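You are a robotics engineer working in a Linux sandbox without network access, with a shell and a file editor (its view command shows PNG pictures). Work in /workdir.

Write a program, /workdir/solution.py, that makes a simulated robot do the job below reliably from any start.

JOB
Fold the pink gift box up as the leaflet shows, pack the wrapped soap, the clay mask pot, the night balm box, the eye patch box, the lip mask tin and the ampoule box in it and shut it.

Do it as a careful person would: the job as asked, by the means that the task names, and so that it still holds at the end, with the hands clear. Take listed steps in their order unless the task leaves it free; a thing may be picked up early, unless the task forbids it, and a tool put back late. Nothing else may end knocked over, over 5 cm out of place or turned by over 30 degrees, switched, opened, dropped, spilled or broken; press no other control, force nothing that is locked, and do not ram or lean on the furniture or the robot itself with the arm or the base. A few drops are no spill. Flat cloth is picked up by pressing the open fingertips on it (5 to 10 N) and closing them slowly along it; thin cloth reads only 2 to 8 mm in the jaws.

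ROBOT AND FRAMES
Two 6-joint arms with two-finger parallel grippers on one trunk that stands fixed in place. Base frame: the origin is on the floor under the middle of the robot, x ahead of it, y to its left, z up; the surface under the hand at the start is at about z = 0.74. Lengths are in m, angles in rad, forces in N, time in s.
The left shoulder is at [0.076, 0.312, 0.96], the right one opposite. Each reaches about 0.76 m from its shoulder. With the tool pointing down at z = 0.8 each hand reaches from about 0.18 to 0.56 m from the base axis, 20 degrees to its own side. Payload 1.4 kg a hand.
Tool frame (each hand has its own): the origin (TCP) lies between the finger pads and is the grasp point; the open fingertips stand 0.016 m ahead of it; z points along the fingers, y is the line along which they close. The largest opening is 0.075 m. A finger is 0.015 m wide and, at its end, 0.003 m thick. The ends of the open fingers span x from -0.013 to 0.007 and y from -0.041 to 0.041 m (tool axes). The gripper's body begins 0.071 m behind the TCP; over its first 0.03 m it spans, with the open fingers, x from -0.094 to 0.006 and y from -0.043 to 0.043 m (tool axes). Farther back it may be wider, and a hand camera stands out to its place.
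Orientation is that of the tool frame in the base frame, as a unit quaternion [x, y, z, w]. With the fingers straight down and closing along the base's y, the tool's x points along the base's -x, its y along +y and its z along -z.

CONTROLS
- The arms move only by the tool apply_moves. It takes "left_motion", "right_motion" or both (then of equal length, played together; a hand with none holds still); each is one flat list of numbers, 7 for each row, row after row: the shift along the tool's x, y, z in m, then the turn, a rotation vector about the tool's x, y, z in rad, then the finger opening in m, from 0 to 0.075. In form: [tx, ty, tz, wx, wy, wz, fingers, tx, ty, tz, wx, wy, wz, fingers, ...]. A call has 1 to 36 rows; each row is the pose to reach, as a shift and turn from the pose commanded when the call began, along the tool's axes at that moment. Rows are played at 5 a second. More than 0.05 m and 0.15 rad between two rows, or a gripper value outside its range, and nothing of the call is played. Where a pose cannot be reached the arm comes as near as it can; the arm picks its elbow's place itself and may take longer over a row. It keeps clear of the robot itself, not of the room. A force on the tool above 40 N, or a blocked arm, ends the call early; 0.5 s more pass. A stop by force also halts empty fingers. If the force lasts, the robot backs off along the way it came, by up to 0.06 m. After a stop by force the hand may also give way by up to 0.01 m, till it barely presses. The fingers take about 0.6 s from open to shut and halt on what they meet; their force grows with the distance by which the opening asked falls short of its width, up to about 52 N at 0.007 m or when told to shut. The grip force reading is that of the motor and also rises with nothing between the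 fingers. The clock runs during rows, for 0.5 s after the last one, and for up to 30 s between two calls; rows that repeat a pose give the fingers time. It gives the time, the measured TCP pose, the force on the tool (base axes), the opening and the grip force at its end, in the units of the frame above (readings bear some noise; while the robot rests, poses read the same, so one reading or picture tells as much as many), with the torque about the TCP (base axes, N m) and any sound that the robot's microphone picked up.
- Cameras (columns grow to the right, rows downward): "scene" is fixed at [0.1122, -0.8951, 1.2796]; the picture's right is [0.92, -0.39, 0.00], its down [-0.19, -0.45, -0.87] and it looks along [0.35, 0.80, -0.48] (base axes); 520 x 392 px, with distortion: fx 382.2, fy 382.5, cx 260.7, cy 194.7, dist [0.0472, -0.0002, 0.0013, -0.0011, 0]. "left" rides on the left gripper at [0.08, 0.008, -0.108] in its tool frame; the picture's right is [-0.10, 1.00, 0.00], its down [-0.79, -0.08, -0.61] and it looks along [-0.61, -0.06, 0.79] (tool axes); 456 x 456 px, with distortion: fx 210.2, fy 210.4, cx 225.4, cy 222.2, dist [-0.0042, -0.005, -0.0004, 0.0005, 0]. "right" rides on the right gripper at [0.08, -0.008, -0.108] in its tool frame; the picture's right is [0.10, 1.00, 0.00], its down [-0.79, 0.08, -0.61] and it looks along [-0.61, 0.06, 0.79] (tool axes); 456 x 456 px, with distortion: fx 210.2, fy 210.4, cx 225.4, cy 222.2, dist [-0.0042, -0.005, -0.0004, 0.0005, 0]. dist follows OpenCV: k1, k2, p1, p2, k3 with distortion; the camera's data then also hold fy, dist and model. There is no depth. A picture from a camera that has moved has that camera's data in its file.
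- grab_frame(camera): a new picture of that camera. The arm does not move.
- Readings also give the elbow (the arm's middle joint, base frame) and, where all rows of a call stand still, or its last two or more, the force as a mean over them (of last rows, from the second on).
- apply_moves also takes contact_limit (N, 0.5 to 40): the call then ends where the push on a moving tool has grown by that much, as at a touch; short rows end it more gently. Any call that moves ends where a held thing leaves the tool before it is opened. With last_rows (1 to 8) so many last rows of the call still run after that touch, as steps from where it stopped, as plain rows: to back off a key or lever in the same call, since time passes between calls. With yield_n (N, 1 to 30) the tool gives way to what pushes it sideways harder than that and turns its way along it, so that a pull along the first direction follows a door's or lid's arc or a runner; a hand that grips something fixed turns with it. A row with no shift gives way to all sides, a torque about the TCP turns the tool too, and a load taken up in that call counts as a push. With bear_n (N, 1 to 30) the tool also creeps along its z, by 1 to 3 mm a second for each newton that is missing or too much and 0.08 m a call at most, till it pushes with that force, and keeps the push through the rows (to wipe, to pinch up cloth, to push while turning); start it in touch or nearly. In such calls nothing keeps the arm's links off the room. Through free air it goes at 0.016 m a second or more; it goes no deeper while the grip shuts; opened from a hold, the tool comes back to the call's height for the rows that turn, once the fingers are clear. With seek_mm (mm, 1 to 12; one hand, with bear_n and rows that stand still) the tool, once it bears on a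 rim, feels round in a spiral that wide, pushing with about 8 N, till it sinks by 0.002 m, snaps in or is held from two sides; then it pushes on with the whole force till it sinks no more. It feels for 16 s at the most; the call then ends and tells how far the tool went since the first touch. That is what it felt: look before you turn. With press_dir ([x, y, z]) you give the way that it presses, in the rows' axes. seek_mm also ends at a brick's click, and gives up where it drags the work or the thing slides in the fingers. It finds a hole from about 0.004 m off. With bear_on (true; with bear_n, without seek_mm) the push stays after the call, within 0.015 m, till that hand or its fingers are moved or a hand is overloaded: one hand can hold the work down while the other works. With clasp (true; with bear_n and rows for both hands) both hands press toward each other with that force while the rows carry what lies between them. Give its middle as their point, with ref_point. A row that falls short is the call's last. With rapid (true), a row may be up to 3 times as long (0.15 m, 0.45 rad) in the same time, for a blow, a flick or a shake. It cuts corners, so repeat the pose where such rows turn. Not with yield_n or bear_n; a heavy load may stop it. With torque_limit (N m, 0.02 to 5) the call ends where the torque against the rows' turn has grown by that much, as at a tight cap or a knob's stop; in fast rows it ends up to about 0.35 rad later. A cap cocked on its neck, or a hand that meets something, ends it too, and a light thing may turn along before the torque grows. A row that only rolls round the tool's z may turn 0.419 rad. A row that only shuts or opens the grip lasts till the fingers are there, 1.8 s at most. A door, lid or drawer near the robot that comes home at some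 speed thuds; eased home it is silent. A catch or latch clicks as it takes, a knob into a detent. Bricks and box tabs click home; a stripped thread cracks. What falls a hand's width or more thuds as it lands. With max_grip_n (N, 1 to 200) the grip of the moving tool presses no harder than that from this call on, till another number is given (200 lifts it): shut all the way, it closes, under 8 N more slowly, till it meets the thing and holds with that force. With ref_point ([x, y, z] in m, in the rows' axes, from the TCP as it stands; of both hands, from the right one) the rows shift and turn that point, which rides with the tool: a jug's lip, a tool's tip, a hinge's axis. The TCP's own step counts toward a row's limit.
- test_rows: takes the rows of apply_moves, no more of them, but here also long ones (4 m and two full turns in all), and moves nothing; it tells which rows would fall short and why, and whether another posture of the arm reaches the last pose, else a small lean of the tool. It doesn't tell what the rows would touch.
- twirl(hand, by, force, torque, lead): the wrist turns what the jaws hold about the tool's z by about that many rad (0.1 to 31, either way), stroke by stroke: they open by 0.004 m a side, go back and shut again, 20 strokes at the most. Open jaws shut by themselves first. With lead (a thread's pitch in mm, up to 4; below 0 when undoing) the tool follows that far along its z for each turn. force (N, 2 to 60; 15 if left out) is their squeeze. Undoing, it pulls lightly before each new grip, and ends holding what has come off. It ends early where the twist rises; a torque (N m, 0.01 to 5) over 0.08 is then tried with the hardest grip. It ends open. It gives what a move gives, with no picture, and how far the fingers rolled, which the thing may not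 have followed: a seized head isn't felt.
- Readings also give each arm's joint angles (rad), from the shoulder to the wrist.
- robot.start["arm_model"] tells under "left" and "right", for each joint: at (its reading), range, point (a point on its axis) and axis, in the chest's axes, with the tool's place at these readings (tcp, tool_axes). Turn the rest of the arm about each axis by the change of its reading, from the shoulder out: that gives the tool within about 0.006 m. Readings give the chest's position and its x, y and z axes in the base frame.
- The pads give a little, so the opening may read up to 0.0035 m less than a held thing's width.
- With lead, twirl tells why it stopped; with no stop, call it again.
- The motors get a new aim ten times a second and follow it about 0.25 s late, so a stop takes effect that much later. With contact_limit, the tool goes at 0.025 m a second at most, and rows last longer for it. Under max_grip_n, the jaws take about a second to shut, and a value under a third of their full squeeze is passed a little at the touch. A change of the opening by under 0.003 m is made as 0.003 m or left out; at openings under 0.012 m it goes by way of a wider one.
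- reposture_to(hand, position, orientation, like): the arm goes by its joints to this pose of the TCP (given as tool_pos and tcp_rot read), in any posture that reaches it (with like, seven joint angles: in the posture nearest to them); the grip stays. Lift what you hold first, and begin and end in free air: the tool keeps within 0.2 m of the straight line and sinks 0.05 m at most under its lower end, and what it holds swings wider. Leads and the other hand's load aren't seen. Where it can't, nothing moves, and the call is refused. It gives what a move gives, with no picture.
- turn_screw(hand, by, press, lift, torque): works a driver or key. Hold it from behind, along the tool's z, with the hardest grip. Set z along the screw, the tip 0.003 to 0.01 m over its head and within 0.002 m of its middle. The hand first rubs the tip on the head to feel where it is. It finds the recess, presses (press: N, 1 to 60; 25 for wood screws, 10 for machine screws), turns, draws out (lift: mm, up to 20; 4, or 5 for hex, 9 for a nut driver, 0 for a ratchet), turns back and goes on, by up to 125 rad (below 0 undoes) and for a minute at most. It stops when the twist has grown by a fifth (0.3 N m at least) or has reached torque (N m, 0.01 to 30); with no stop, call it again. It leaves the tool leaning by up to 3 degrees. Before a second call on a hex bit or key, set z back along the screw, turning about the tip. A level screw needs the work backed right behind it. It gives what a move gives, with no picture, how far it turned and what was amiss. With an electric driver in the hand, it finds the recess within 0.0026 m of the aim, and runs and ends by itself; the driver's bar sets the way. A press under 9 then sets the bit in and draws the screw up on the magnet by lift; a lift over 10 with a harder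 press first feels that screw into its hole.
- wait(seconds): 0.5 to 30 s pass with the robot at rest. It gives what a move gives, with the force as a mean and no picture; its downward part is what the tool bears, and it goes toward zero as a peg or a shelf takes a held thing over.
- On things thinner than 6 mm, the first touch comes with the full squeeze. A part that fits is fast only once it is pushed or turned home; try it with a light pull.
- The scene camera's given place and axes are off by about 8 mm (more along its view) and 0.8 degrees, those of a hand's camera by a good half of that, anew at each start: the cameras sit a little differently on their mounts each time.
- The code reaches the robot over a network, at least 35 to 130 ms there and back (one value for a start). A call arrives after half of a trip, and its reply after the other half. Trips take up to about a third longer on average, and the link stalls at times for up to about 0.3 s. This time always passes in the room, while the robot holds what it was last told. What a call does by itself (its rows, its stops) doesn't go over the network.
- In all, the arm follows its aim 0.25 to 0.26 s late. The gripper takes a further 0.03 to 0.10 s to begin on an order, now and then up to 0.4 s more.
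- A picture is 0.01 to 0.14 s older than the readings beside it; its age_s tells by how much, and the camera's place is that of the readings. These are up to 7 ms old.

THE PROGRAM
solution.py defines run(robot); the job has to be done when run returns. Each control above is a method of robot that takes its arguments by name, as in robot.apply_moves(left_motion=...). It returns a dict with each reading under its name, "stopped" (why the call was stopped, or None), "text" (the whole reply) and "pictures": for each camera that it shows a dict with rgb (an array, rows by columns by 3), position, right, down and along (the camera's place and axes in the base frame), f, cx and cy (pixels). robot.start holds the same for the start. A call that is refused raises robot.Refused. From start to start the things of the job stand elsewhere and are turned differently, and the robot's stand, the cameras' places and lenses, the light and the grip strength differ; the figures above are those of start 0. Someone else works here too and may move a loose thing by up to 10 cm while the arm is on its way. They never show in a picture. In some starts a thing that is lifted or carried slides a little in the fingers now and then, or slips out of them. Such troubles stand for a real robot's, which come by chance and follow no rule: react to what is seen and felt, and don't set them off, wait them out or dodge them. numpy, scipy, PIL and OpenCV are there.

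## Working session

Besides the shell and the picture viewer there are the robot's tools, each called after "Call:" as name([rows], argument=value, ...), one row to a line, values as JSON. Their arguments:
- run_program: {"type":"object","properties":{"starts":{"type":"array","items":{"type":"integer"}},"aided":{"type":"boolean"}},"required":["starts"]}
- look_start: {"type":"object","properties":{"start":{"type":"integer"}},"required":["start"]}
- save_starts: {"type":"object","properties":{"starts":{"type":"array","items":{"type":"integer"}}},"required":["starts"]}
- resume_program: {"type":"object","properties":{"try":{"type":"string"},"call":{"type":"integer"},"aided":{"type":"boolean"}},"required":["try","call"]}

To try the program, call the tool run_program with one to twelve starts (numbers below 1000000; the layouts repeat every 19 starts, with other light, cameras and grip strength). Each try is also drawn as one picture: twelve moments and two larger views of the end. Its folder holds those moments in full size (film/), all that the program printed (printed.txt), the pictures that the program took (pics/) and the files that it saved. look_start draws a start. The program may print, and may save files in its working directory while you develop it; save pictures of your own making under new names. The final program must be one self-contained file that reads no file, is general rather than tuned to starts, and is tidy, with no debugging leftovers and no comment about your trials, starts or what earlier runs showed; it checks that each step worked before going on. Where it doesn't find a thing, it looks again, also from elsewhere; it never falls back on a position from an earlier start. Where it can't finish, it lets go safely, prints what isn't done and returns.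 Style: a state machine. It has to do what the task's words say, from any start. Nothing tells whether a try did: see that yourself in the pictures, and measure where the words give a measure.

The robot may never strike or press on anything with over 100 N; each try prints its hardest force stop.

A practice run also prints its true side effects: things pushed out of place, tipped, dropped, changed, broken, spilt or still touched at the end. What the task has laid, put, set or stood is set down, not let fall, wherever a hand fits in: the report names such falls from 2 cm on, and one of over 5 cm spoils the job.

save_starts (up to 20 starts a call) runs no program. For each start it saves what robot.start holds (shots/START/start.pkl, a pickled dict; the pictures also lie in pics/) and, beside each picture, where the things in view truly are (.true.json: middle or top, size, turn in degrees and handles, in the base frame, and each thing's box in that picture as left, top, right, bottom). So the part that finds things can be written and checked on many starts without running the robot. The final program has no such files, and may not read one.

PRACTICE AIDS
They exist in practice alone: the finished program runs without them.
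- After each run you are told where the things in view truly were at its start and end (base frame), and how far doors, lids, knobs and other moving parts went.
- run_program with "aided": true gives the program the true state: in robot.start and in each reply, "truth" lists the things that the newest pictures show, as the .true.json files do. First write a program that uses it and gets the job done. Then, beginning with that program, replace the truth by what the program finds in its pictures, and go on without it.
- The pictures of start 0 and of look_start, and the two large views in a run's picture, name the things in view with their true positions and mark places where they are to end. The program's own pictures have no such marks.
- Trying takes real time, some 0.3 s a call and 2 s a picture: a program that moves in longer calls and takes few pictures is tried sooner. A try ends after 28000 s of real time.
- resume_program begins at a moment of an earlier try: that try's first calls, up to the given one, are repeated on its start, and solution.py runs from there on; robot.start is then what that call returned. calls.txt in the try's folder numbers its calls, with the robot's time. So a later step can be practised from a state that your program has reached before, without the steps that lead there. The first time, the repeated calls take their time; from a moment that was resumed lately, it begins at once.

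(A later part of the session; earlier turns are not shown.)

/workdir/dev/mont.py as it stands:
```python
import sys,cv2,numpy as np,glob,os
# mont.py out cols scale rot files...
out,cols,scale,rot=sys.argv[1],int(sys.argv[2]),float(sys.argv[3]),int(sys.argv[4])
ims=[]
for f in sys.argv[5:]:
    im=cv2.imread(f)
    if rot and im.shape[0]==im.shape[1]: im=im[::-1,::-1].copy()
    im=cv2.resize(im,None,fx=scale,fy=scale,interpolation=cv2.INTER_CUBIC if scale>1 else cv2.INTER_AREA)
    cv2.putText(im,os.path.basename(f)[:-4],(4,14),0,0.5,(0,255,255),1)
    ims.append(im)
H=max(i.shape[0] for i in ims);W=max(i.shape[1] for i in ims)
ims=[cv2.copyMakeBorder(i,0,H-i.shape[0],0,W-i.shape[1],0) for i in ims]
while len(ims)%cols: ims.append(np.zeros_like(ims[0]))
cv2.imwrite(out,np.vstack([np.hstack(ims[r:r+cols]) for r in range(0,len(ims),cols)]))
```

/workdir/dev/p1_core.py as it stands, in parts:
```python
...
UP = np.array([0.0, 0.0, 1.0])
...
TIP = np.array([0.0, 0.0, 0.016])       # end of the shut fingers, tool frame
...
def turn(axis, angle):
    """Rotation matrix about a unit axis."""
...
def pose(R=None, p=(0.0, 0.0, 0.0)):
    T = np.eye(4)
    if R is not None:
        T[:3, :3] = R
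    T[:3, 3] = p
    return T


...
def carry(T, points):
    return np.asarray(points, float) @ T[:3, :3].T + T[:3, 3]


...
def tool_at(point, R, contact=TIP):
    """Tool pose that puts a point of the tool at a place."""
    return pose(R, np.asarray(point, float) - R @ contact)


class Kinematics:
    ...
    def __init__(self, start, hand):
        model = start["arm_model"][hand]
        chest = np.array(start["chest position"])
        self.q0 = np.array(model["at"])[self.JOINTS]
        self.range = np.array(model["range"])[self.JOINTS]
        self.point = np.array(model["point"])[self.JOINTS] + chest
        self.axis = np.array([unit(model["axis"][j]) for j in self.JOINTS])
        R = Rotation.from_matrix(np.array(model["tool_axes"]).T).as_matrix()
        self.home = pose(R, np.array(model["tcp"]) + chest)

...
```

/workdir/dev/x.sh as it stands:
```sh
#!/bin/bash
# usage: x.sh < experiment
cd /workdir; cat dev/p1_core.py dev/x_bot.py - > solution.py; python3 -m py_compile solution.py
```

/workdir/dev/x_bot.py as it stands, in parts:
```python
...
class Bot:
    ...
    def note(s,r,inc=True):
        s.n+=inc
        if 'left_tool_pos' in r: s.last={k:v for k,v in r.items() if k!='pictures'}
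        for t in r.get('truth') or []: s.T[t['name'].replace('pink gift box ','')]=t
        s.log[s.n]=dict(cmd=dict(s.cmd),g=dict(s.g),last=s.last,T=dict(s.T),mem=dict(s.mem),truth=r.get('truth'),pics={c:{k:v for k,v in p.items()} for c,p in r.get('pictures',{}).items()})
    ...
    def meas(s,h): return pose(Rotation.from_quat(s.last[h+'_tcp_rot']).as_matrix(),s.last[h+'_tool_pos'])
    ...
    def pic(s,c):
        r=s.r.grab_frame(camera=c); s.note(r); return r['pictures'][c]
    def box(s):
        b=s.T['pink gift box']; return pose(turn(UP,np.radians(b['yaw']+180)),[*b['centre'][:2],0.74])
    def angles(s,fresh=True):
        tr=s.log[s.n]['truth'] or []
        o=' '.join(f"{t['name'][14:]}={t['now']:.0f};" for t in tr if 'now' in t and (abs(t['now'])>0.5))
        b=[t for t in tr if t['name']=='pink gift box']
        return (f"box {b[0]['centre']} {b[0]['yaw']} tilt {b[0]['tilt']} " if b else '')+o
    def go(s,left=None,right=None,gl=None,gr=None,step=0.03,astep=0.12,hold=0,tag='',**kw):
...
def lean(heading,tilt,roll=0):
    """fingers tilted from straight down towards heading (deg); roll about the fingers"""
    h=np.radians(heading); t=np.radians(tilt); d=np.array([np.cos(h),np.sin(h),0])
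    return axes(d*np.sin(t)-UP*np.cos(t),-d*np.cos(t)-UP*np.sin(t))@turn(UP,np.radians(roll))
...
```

View /workdir/v/a.png

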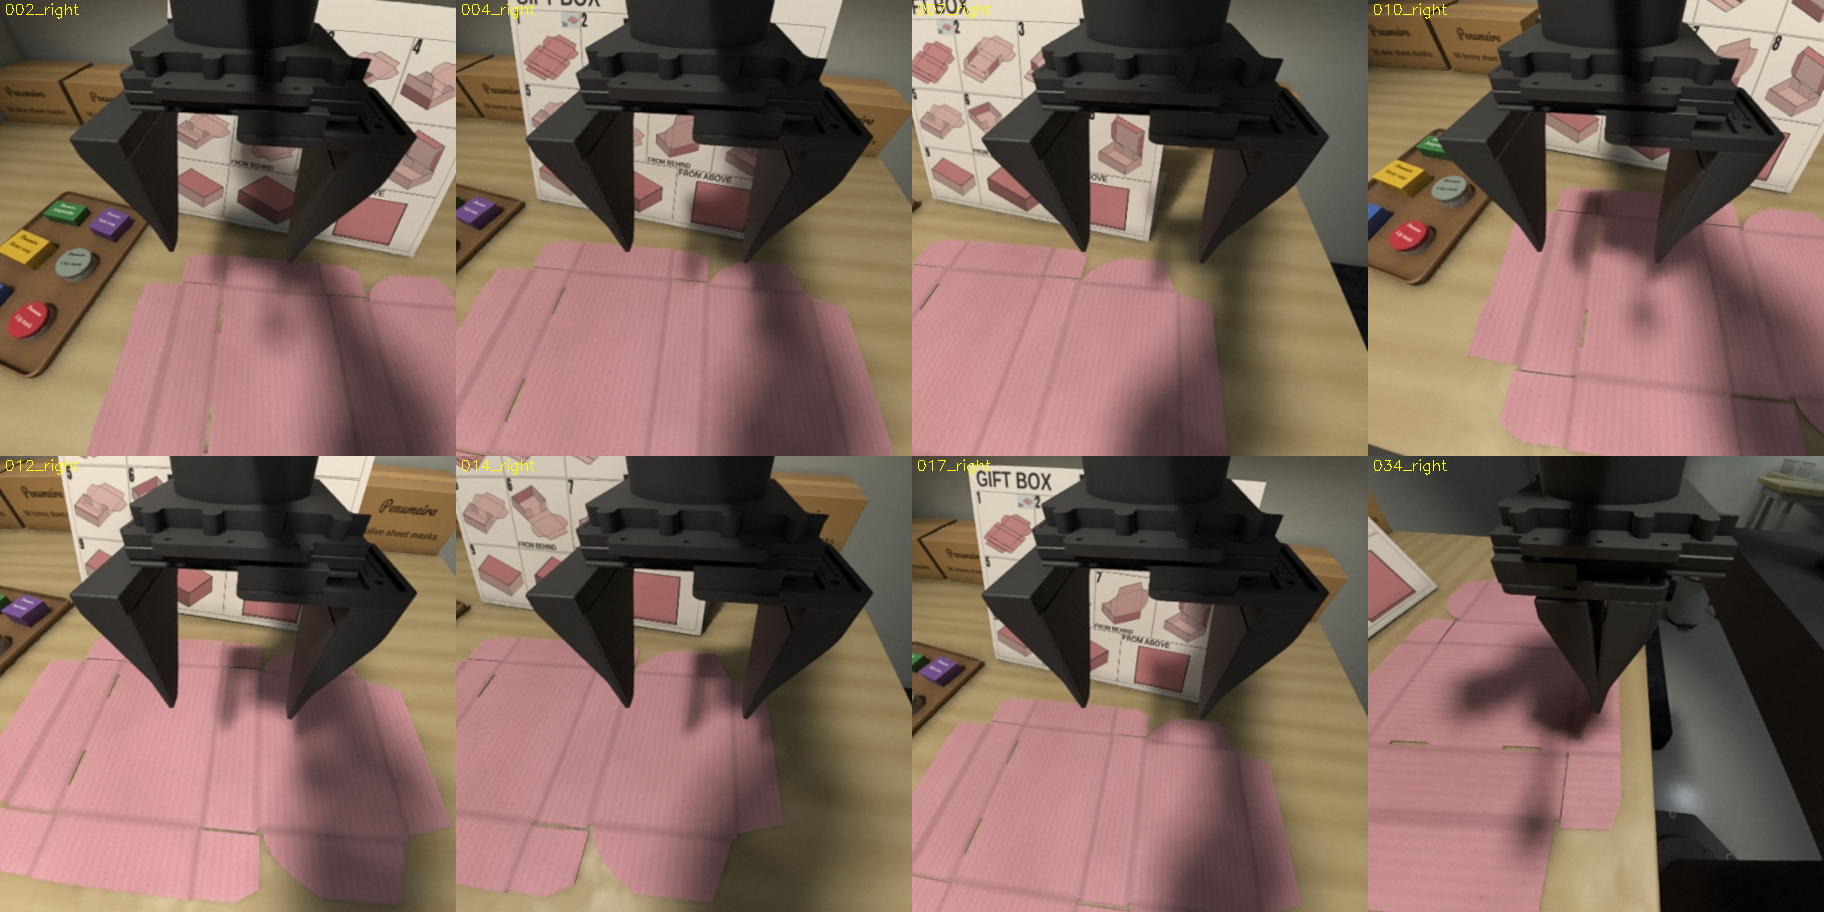

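View /workdir/v/b.png

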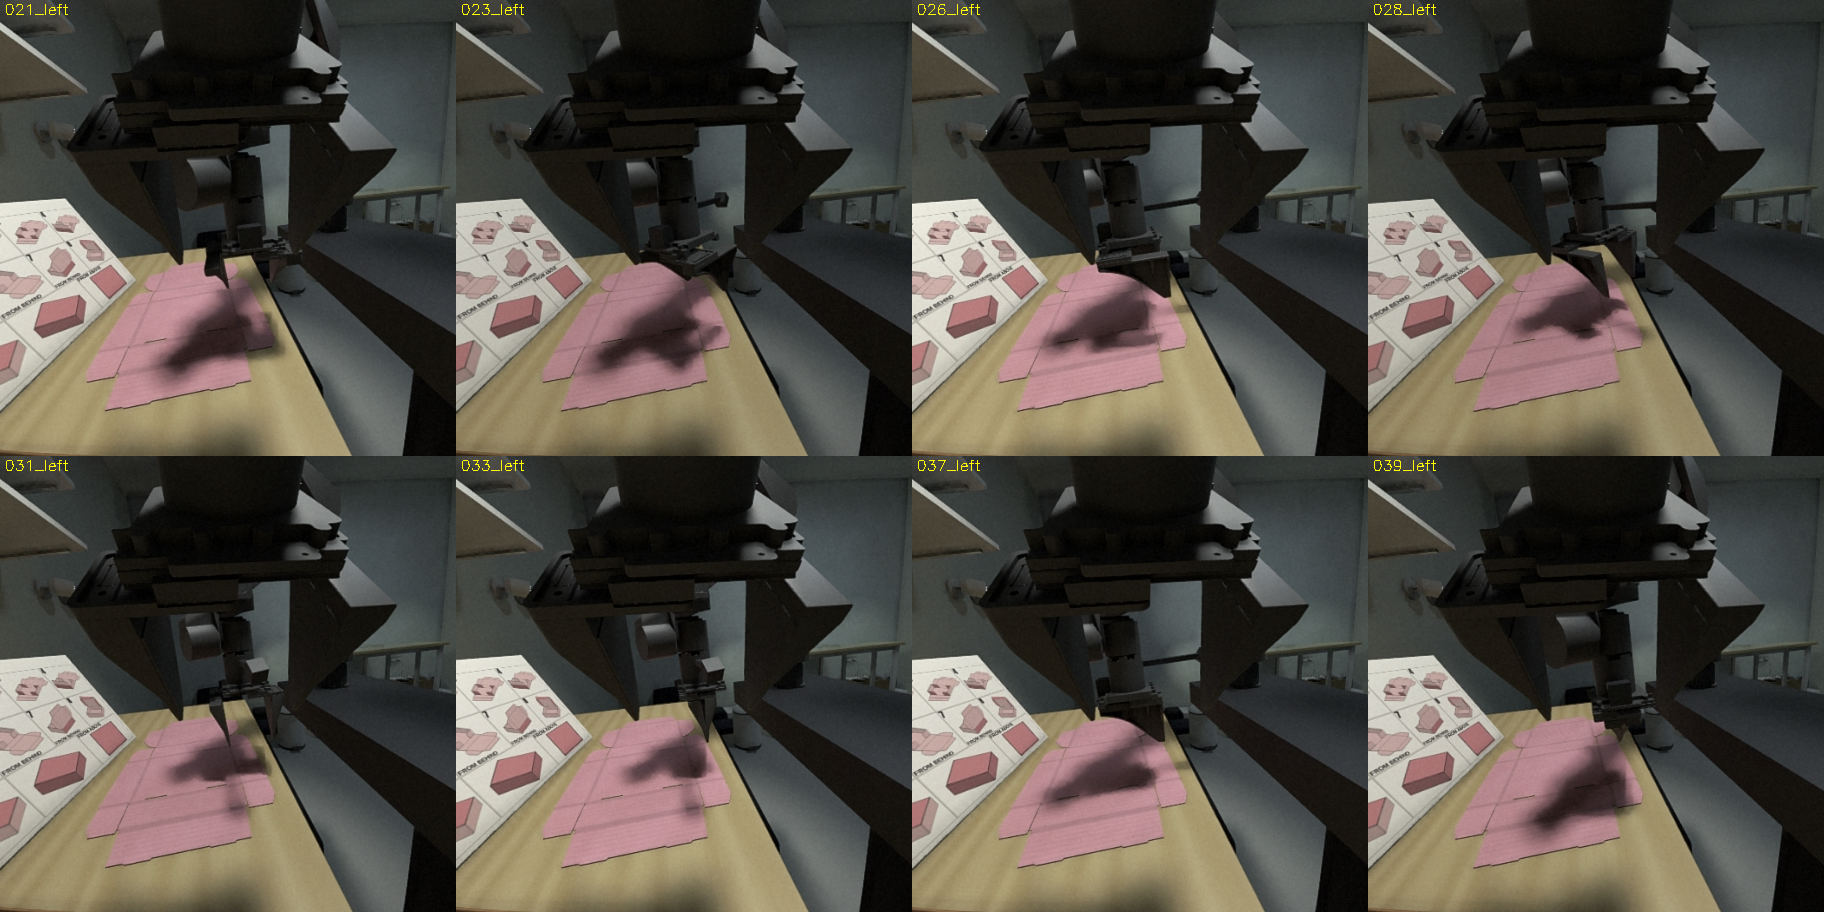

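```bash
cd /workdir; cat > dev/rect.py <<'EOF'
exec(open('/workdir/dev/p1_core.py').read()); import pickle
L=pickle.load(open('runs/004_start0/log.pkl','rb'))
def proj(p,X):
    d=X-p['position']; x=d@p['right'];y=d@p['down'];z=d@p['along']
    x=x/z;y=y/z;k1,k2,p1,p2,k3=p['dist'];r=x*x+y*y;k=1+k1*r+k2*r*r
    return np.stack([p['f']*(x*k+2*p1*x*y+p2*(r+2*x*x))+p['cx'],p['fy']*(y*k+p1*(r+2*y*y)+2*p2*x*y)+p['cy']],-1)
B=pose(turn(UP,np.radians(4.1)),[0.423,-0.2022,0.742])
s=3
v,u=np.meshgrid(np.arange(200,-330,-1/s),np.arange(170,-170,-1/s))
X=carry(B,np.stack([u,v,0*u],-1)/1000)
out=[]
for n in (8,10,12,21):
    p=list(L[n]['pics'].values())[0]
    m=proj(p,X).astype(np.float32)
    im=cv2.remap(p['rgb'][...,::-1].copy(),m[...,0],m[...,1],cv2.INTER_CUBIC)
    for a in range(-320,201,20):
        cv2.line(im,((200-a)*s,0),((200-a)*s,12),(0,255,255));cv2.putText(im,str(a),((200-a)*s-12,24),0,0.35,(0,255,255))
    for a in range(-160,161,20):
        cv2.line(im,(0,(170-a)*s),(12,(170-a)*s),(0,255,255));cv2.putText(im,str(a),(14,(170-a)*s+4),0,0.35,(0,255,255))
    for vv in (74.5,126.5,131.3,-74.5,-126.5,-268.5): cv2.line(im,(int((200-vv)*s),0),(int((200-vv)*s),2000),(255,255,0))
    for uu in (96,-96,148,-148): cv2.line(im,(0,int((170-uu)*s)),(3000,int((170-uu)*s)),(255,255,0))
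    cv2.imwrite(f'v/r{n}.png',im)
EOF
python3 dev/rect.py
```

```text
(no output)
```

View /workdir/v/r8.png

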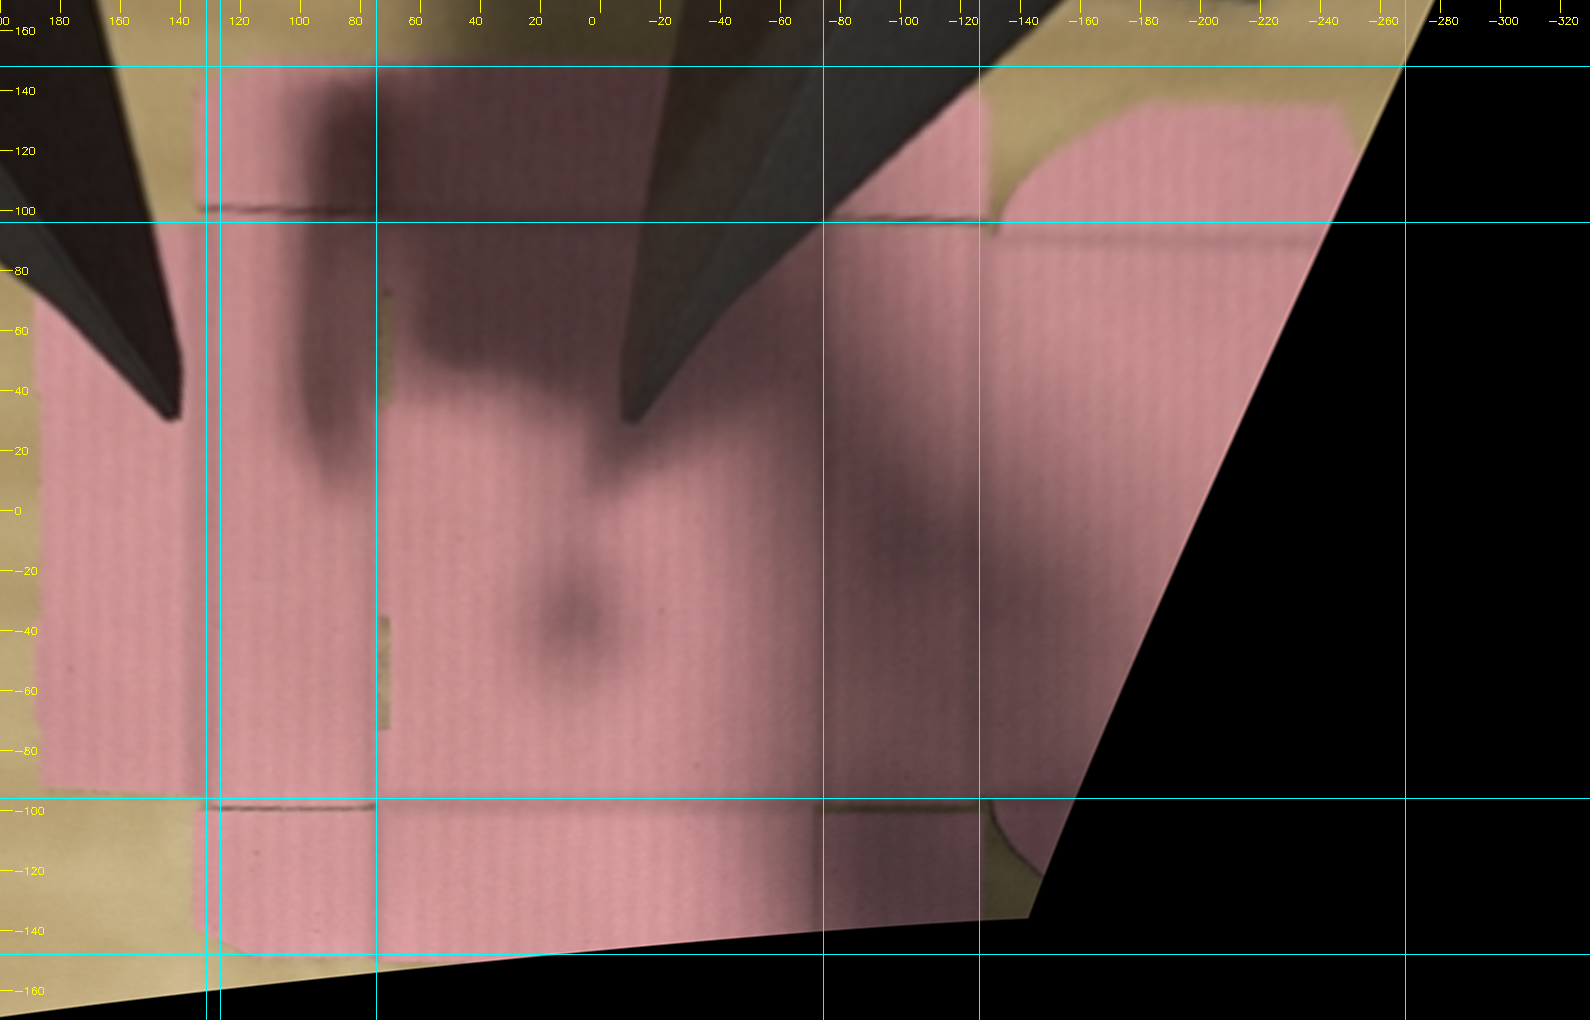

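View /workdir/v/r10.png

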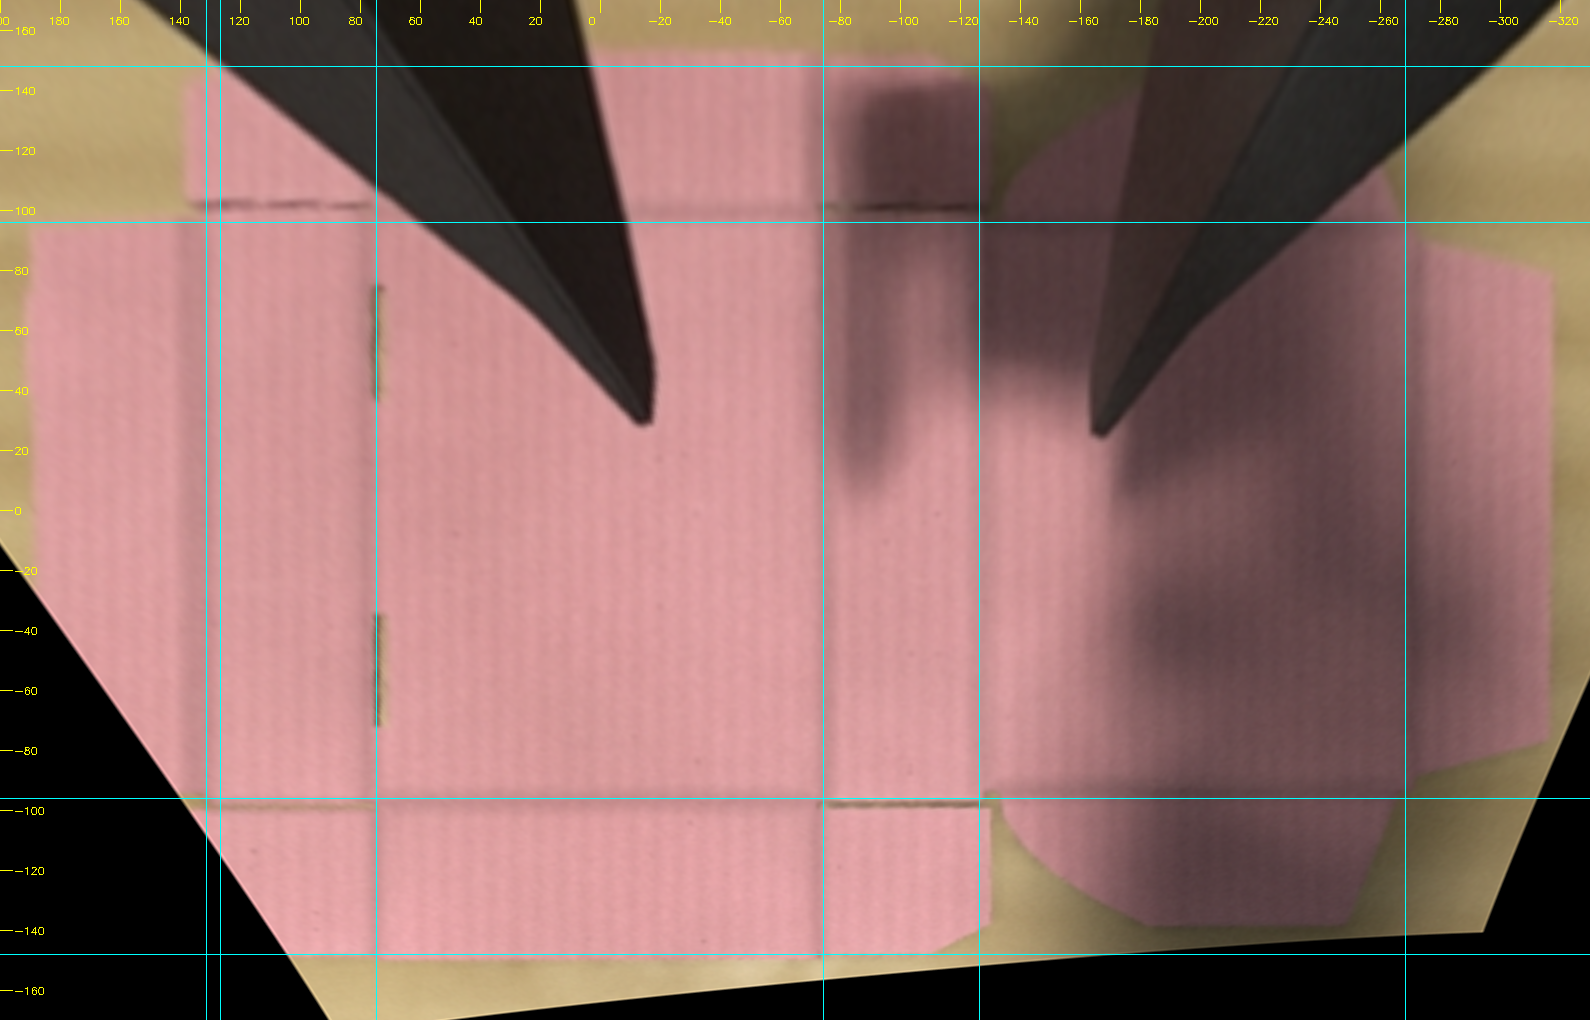

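```bash
cd /workdir; dev/x.sh <<'EOF'
def main(b):
    B=b.box(); P=lambda u,v,z: carry(B,np.array([u,v,z])/1000)
    RL=lean(-55,30,0)
    RR=lean(4,25,90)     # fingers open, one low
    print(RR)
    low=np.array([0.002,0.0375*np.sign(-RR[2,1]),0.016])
    b.go(left=tool_at(P(-10,55,100),RL),right=tool_at(P(-160,-20,100),RR,low),gl=0.0,hold=2)
    b.pic('scene')
    b.go(left=tool_at(P(-10,55,15),RL),right=tool_at(P(-160,-20,15),RR,low),hold=2)
    b.pic('right');b.pic('left')
    for z in (8,4,0,-4,-8,-12):
        b.go(left=tool_at(P(-10,55,z),RL),right=tool_at(P(-160,-20,max(z,-4)),RR,low),hold=2); print(carry(b.meas('right'),low))
    b.pic('right')
    for u in (-150,-145,-140,-135):
        b.go(right=tool_at(P(u,-20,-4),RR,low),hold=1,step=0.005);print(carry(b.meas('right'),low))
    b.pic('right')
    for a in range(0,131,10):
        r=39; a=np.radians(a)
        b.go(right=tool_at(P(-96-r*np.cos(a),-20,r*np.sin(a)),RR,low),step=0.005)
        if round(np.degrees(a))%30==0: b.pic('scene')
    b.go(right=tool_at(P(-160,-20,60),RR,low),step=0.01); b.pic('scene')
    b.note(b.r.wait(seconds=10)); print(b.angles())
EOF
```

```text
(no output)
```

Call:
run_program(starts=[0], aided=true)

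```text
start 0: the program ran to its end; ended at 49 s after 39 calls; force stops 8, the hardest at 65 N; side effects: none; picture: runs/005_start0/film.png
truly, at the start (base frame, m): pink gift box middle [0.423, -0.202, 0.741], turned -176.0 degrees; wrapped soap middle [0.517, 0.177, 0.755], turned -103.0 degrees; pink gift box inside top [0.423, -0.203, 0.742], turned -176.0 degrees; clay mask pot middle [0.505, 0.088, 0.755], turned -86.0 degrees; night balm box middle [0.585, 0.077, 0.755], turned -104.0 degrees; eye patch box middle [0.438, 0.188, 0.754], turned -94.0 degrees; lip mask tin middle [0.426, 0.099, 0.753], turned -107.0 degrees; ampoule box middle [0.597, 0.166, 0.753], turned -95.0 degrees; pink gift box right front ear middle [0.294, -0.11, 0.741], turned to -0.0 degrees (shut 90.0, open 0.0); pink gift box inner wall middle [0.411, -0.045, 0.741], turned to -0.0 degrees (shut 90.0, open 0.0); pink gift box wall top middle [0.414, -0.073, 0.741], turned to -0.0 degrees (shut 90.0, open 0.0); pink gift box front wall middle [0.416, -0.101, 0.741], turned to -0.0 degrees (shut 90.0, open 0.0); pink gift box right side middle [0.301, -0.211, 0.741], turned to 0.0 degrees (shut 90.0, open 0.0); pink gift box right back ear middle [0.309, -0.31, 0.741], turned to 0.0 degrees (shut 90.0, open 0.0); pink gift box left front ear middle [0.537, -0.092, 0.741], turned to -0.0 degrees (shut 90.0, open 0.0); pink gift box back wall middle [0.43, -0.302, 0.741], turned to -0.0 degrees (shut 90.0, open 0.0)
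truly, at the end (base frame, m): pink gift box middle [0.424, -0.203, 0.741], turned -176.0 degrees; wrapped soap middle [0.517, 0.177, 0.755], turned -103.0 degrees; pink gift box inside top [0.424, -0.205, 0.742], turned -176.0 degrees; night balm box middle [0.585, 0.077, 0.755], turned -104.0 degrees; eye patch box middle [0.438, 0.188, 0.754], turned -94.0 degrees; lip mask tin middle [0.426, 0.099, 0.753], turned -107.0 degrees; ampoule box middle [0.597, 0.166, 0.753], turned -95.0 degrees; pink gift box front wall middle [0.417, -0.103, 0.741], turned to 0.0 degrees (shut 90.0, open 0.0); pink gift box wall top middle [0.415, -0.075, 0.741], turned to -0.0 degrees (shut 90.0, open 0.0); pink gift box right side middle [0.302, -0.212, 0.741], turned to 0.0 degrees (shut 90.0, open 0.0); pink gift box inner wall middle [0.413, -0.047, 0.741], turned to -0.0 degrees (shut 90.0, open 0.0); pink gift box right front ear middle [0.295, -0.111, 0.741], turned to 0.0 degrees (shut 90.0, open 0.0); pink gift box right back ear middle [0.31, -0.312, 0.741], turned to 0.0 degrees (shut 90.0, open 0.0); pink gift box left front ear middle [0.538, -0.094, 0.741], turned to 0.0 degrees (shut 90.0, open 0.0); pink gift box left side middle [0.546, -0.195, 0.741], turned to 0.0 degrees (shut 90.0, open 0.0); pink gift box back wall middle [0.431, -0.304, 0.741], turned to -0.0 degrees (shut 90.0, open 0.0)
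truly, parts that move: pink gift box right front ear turns from 90 (shut) to 0 (open) degrees: -0 at the start, -0 to -0 on the way, 0 at the end; pink gift box inner wall turns from 90 (shut) to 0 (open) degrees: -0 at the start, -0 to -0 on the way, -0 at the end; pink gift box wall top turns from 90 (shut) to 0 (open) degrees: -0 at the start, -0 to -0 on the way, -0 at the end; pink gift box front wall turns from 90 (shut) to 0 (open) degrees: -0 at the start, -0 to -0 on the way, 0 at the end; pink gift box right side turns from 90 (shut) to 0 (open) degrees: 0 at the start, 0 to 0 on the way, 0 at the end; pink gift box right back ear turns from 90 (shut) to 0 (open) degrees: 0 at the start, 0 to 0 on the way, 0 at the end; pink gift box left front ear turns from 90 (shut) to 0 (open) degrees: -0 at the start, -0 to -0 on the way, 0 at the end; pink gift box back wall turns from 90 (shut) to 0 (open) degrees: -0 at the start, -0 to -0 on the way, -0 at the end
the measured one box [0.424, -0.203, 0.741] -176.0 tilt 0 
[ 0.2606 -0.2326  0.7412]
#16  r: tip [ 295.6 -231.9  754.9] err [0. 0. 0.] F [-6.2, -4.7, 27.8] w 74.6  stopped:stopped in row 3 (right hand): the force on the tool passed its limit at 48 N (the readings are from after the stop); the commanded pose is now the measured one box [0.424, -0.203, 0.741] -176.0 tilt 0 
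[ 0.2607 -0.2325  0.7412]
#18  r: tip [ 295.9 -231.8  754.4] err [0. 0. 0.] F [-4.3, -4.9, 27.3] w 74.6  stopped:stopped in row 4 (right hand): the force on the tool passed its limit at 57 N (the readings are from after the stop); the commanded pose is now the measured one box [0.424, -0.203, 0.741] -176.0 tilt 0 
#20  r: tip [ 297.3 -231.5  752.8] err [-27.   -0.6  -9.8] F [-13.3, -10.5, 35.1] w 74.9  box [0.424, -0.203, 0.741] -176.0 tilt 0 
#21  r: tip [ 320.3 -230.1  764.7] err [-5.8  0.8 -4.5] F [1.0, -0.9, -2.7] w 74.9  box [0.424, -0.203, 0.741] -176.0 tilt 0 
#22  r: tip [ 328.8 -229.5  772.8] err [-0.2  1.2 -2.5] F [1.1, -0.7, -3.5] w 74.9  box [0.424, -0.203, 0.741] -176.0 tilt 0 
#24  r: tip [ 332.4 -229.1  778.3] err [-0.5  1.2 -2.6] F [0.2, -1.2, -2.7] w 74.9  box [0.424, -0.203, 0.741] -176.0 tilt 0 
#25  r: tip [ 337.1 -228.7  783.8] err [-0.6  1.3 -1.9] F [0.5, -0.4, -3.6] w 74.9  box [0.424, -0.203, 0.741] -176.0 tilt 0 
#26  r: tip [ 343.5 -228.5  787.8] err [ 0.3  1.2 -1.8] F [-2.1, -0.4, -0.9] w 74.9  box [0.424, -0.203, 0.741] -176.0 tilt 0 
#28  r: tip [ 350.8 -228.5  791.2] err [ 1.5  0.7 -1.2] F [-3.7, 0.3, 0.1] w 74.9  box [0.424, -0.203, 0.741] -176.0 tilt 0 
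#29  r: tip [ 356.1 -227.   792.9] err [ 0.2  1.7 -1.3] F [-2.8, -0.8, 1.1] w 74.9  box [0.424, -0.203, 0.741] -176.0 tilt 0 
#30  r: tip [ 362.9 -227.5  793.4] err [ 0.2  0.8 -1.4] F [-2.2, 1.1, 0.0] w 74.9  box [0.424, -0.203, 0.741] -176.0 tilt 0 
#32  r: tip [ 369.3 -226.9  793.2] err [-0.1  0.9 -1. ] F [-3.7, -0.6, 0.5] w 74.9  box [0.424, -0.203, 0.741] -176.0 tilt 0 
#33  r: tip [ 374.8 -226.5  790.7] err [-1.2  0.9 -1.8] F [-3.4, -0.2, 1.8] w 74.9  box [0.424, -0.203, 0.741] -176.0 tilt 0 
#34  r: tip [ 378.9 -226.3  787.4] err [-3.2  0.6 -2.3] F [-3.6, 0.8, 0.9] w 74.9  box [0.424, -0.203, 0.741] -176.0 tilt 0 
#36  r: tip [ 382.5 -226.1  782.6] err [-5.2  0.4 -3.1] F [-4.1, 0.1, 1.9] w 74.9  box [0.424, -0.203, 0.741] -176.0 tilt 0 
#37  r: tip [ 301.2 -231.   814.8] err [ 2.4  1.7 -1.1] F [1.9, -0.7, -0.1] w 74.9  box [0.424, -0.203, 0.741] -176.0 tilt 0 
box [0.424, -0.203, 0.741] -176.0 tilt 0
```

```bash
cd /workdir; cut -c1-260 runs/005_start0/printed.txt | head -36;  P=runs/005_start0/pics; python3 dev/mont.py v/a.png 4 1.0 1 $(ls $P/*.png | tail -n +4 | head -8)
```

```text
[[-0.0698  0.9041  0.4216]
 [ 0.9976  0.0632  0.0295]
 [-0.      0.4226 -0.9063]]
#1  l: tip [ 409.2 -150.3  842.5] err [ 0.  -2.5  2.5] F [-5.3, 6.9, -0.4] w 0.0 r: tip [ 296.  -232.8  855.6] err [-2.9 -0.  -0.2] F [1.8, -0.2, 1.6] w 74.9  box [0.423, -0.202, 0.741] -176.0 tilt 0 
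#3  l: tip [ 407.3 -148.3  757.4] err [-1.9 -0.4  2.4] F [0.3, 0.6, 1.3] w 0.0 r: tip [ 295.7 -231.9  770.4] err [-3.2  0.9 -0.4] F [1.1, -1.4, 1.7] w 74.9  box [0.423, -0.202, 0.741] -176.0 tilt 0 
#6  l: tip [ 407.2 -148.4  749.4] err [-2.  -0.5  1.4] F [-1.8, 1.4, 1.5] w 0.0 r: tip [ 296.4 -231.8  763.9] err [-2.4  0.9  0.1] F [0.4, -1.4, 2.3] w 74.9  box [0.423, -0.202, 0.741] -176.0 tilt 0 
[ 0.2622 -0.2326  0.7484]
#7  l: tip [ 407.8 -147.6  745.4] err [-1.4  0.2  1.4] F [-3.1, 3.9, 1.8] w 0.0 r: tip [ 296.5 -231.7  759.7] err [-2.3  1.1 -0.2] F [0.1, -0.3, 3.0] w 74.9  box [0.423, -0.202, 0.741] -176.0 tilt 0 
[ 0.2624 -0.2323  0.744 ]
#8  l: tip [ 407.9 -147.8  742.4] err [-1.3  0.1  2.4] F [-0.6, 0.1, 2.9] w 0.0 r: tip [ 295.1 -231.7  756.7] err [-3.7  1.1  0.9] F [-8.3, -6.7, 29.6] w 74.6  box [0.423, -0.202, 0.741] -176.0 tilt 0 
[ 0.2609 -0.2323  0.7413]
#9  l: tip [ 407.6 -148.6  742.2] err [0. 0. 0.] F [-0.5, 1.1, 2.7] w 0.0 r: tip [ 295.  -231.5  756.6] err [0. 0. 0.] F [-8.8, -5.8, 28.2] w 74.6  stopped:stopped in row 3 (right hand): the force on the tool passed its limit at 50 N (the readings are from aft
[ 0.2607 -0.2322  0.7413]
#10  l: tip [ 408.6 -149.3  742.4] err [0. 0. 0.] F [-0.7, 1.4, 1.9] w 0.0 r: tip [ 295.  -231.5  756.4] err [0. 0. 0.] F [-7.3, -7.6, 29.7] w 74.6  stopped:stopped in row 2 (right hand): the force on the tool passed its limit at 57 N (the readings are from af
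[ 0.2607 -0.2322  0.7412]
#11  l: tip [ 409.2 -149.7  742.2] err [0. 0. 0.] F [-1.1, 2.7, 2.7] w 0.0 r: tip [ 294.9 -231.5  756.4] err [0. 0. 0.] F [-8.9, -5.7, 27.5] w 74.6  stopped:stopped in row 3 (right hand): the force on the tool passed its limit at 50 N (the readings are from af
[ 0.2606 -0.2322  0.7412]
#13  r: tip [ 295.3 -232.1  755.7] err [0. 0. 0.] F [-5.9, -6.5, 29.0] w 74.6  stopped:stopped in row 3 (right hand): the force on the tool passed its limit at 65 N (the readings are from after the stop); the commanded pose is now the measured one box [0.424, 
[ 0.2606 -0.2327  0.7412]
#14  r: tip [ 295.4 -231.9  755.6] err [0. 0. 0.] F [-6.7, -4.6, 29.3] w 74.6  stopped:stopped in row 3 (right hand): the force on the tool passed its limit at 64 N (the readings are from after the stop); the commanded pose is now the measured one box [0.424, 
[ 0.2607 -0.2325  0.7413]
#15  r: tip [ 295.5 -232.   755.2] err [0. 0. 0.] F [-6.0, -5.6, 28.1] w 74.6  stopped:stopped in row 3 (right hand): the force on the tool passed its limit at 55 N (the readings are from after the stop); the commanded pose is now the measured one box [0.424, 
[ 0.2606 -0.2326  0.7412]
#16  r: tip [ 295.6 -231.9  754.9] err [0. 0. 0.] F [-6.2, -4.7, 27.8] w 74.6  stopped:stopped in row 3 (right hand): the force on the tool passed its limit at 48 N (the readings are from after the stop); the commanded pose is now the measured one box [0.424, 
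[ 0.2607 -0.2325  0.7412]
#18  r: tip [ 295.9 -231.8  754.4] err [0. 0. 0.] F [-4.3, -4.9, 27.3] w 74.6  stopped:stopped in row 4 (right hand): the force on the tool passed its limit at 57 N (the readings are from after the stop); the commanded pose is now the measured one box [0.424, 
#20  r: tip [ 297.3 -231.5  752.8] err [-27.   -0.6  -9.8] F [-13.3, -10.5, 35.1] w 74.9  box [0.424, -0.203, 0.741] -176.0 tilt 0 
#21  r: tip [ 320.3 -230.1  764.7] err [-5.8  0.8 -4.5] F [1.0, -0.9, -2.7] w 74.9  box [0.424, -0.203, 0.741] -176.0 tilt 0 
#22  r: tip [ 328.8 -229.5  772.8] err [-0.2  1.2 -2.5] F [1.1, -0.7, -3.5] w 74.9  box [0.424, -0.203, 0.741] -176.0 tilt 0 
#24  r: tip [ 332.4 -229.1  778.3] err [-0.5  1.2 -2.6] F [0.2, -1.2, -2.7] w 74.9  box [0.424, -0.203, 0.741] -176.0 tilt 0 
#25  r: tip [ 337.1 -228.7  783.8] err [-0.6  1.3 -1.9] F [0.5, -0.4, -3.6] w 74.9  box [0.424, -0.203, 0.741] -176.0 tilt 0 
#26  r: tip [ 343.5 -228.5  787.8] err [ 0.3  1.2 -1.8] F [-2.1, -0.4, -0.9] w 74.9  box [0.424, -0.203, 0.741] -176.0 tilt 0 
#28  r: tip [ 350.8 -228.5  791.2] err [ 1.5  0.7 -1.2] F [-3.7, 0.3, 0.1] w 74.9  box [0.424, -0.203, 0.741] -176.0 tilt 0 
#29  r: tip [ 356.1 -227.   792.9] err [ 0.2  1.7 -1.3] F [-2.8, -0.8, 1.1] w 74.9  box [0.424, -0.203, 0.741] -176.0 tilt 0 
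#30  r: tip [ 362.9 -227.5  793.4] err [ 0.2  0.8 -1.4] F [-2.2, 1.1, 0.0] w 74.9  box [0.424, -0.203, 0.741] -176.0 tilt 0 
#32  r: tip [ 369.3 -226.9  793.2] err [-0.1  0.9 -1. ] F [-3.7, -0.6, 0.5] w 74.9  box [0.424, -0.203, 0.741] -176.0 tilt 0 
```

View /workdir/v/a.png

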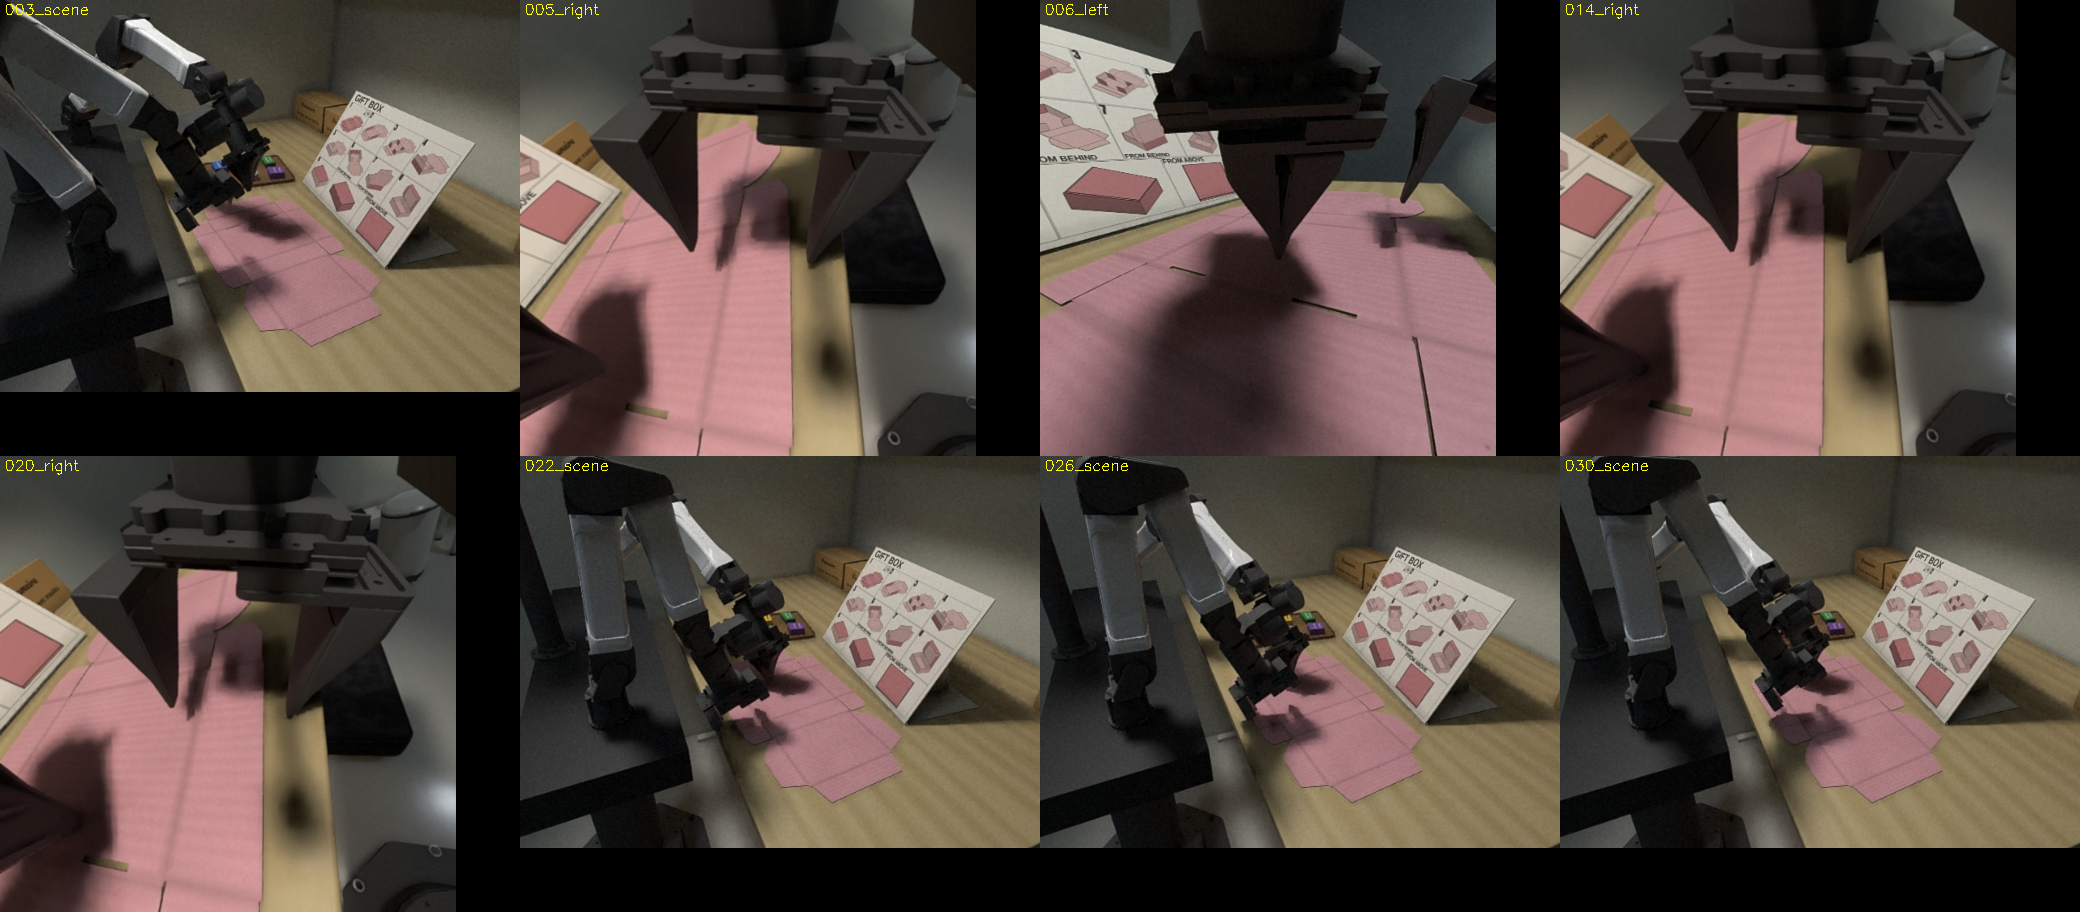

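```bash
cd /workdir; dev/x.sh <<'EOF'
def main(b):
    R=lean(0,0)
    for x in (0.30,0.45):
        p=np.array([x,-0.25,0.80])
        b.go(right=tool_at(p,R),gr=0.0,hold=3)
        p[2]=0.75; b.go(right=tool_at(p,R),hold=2)
        for k in range(12):
            p[2]-=0.001; r=b.go(right=tool_at(p,R),hold=2)
            if b.last['right_force'][2]>14: break
        for k in range(2):
            r=b.r.wait(seconds=2); b.note(r); print(carry(b.meas('right'),TIP),r['right_force'])
        for k in range(4):
            p[2]+=0.001; r=b.go(right=tool_at(p,R),hold=2)
        p[2]=0.755; b.go(right=tool_at(p,R),hold=2)
        p[2]=0.735; r=b.go(right=tool_at(p,R),contact_limit=2,step=0.003); print(r['text'][:300].split('left_tool')[0])
        p[2]=0.748; b.go(right=tool_at(p,R),hold=2)
        r=b.go(right=tool_at(p,R),hold=8,bear_n=2); print(r['text'].split('left_tool')[0], r['text'].split('chest axes')[1])
        p[1]+=0.03
        r=b.go(right=tool_at(p,R),step=0.003,bear_n=2)
        p[2]=0.77; b.go(right=tool_at(p,R),hold=2)
EOF
```

```text
(no output)
```

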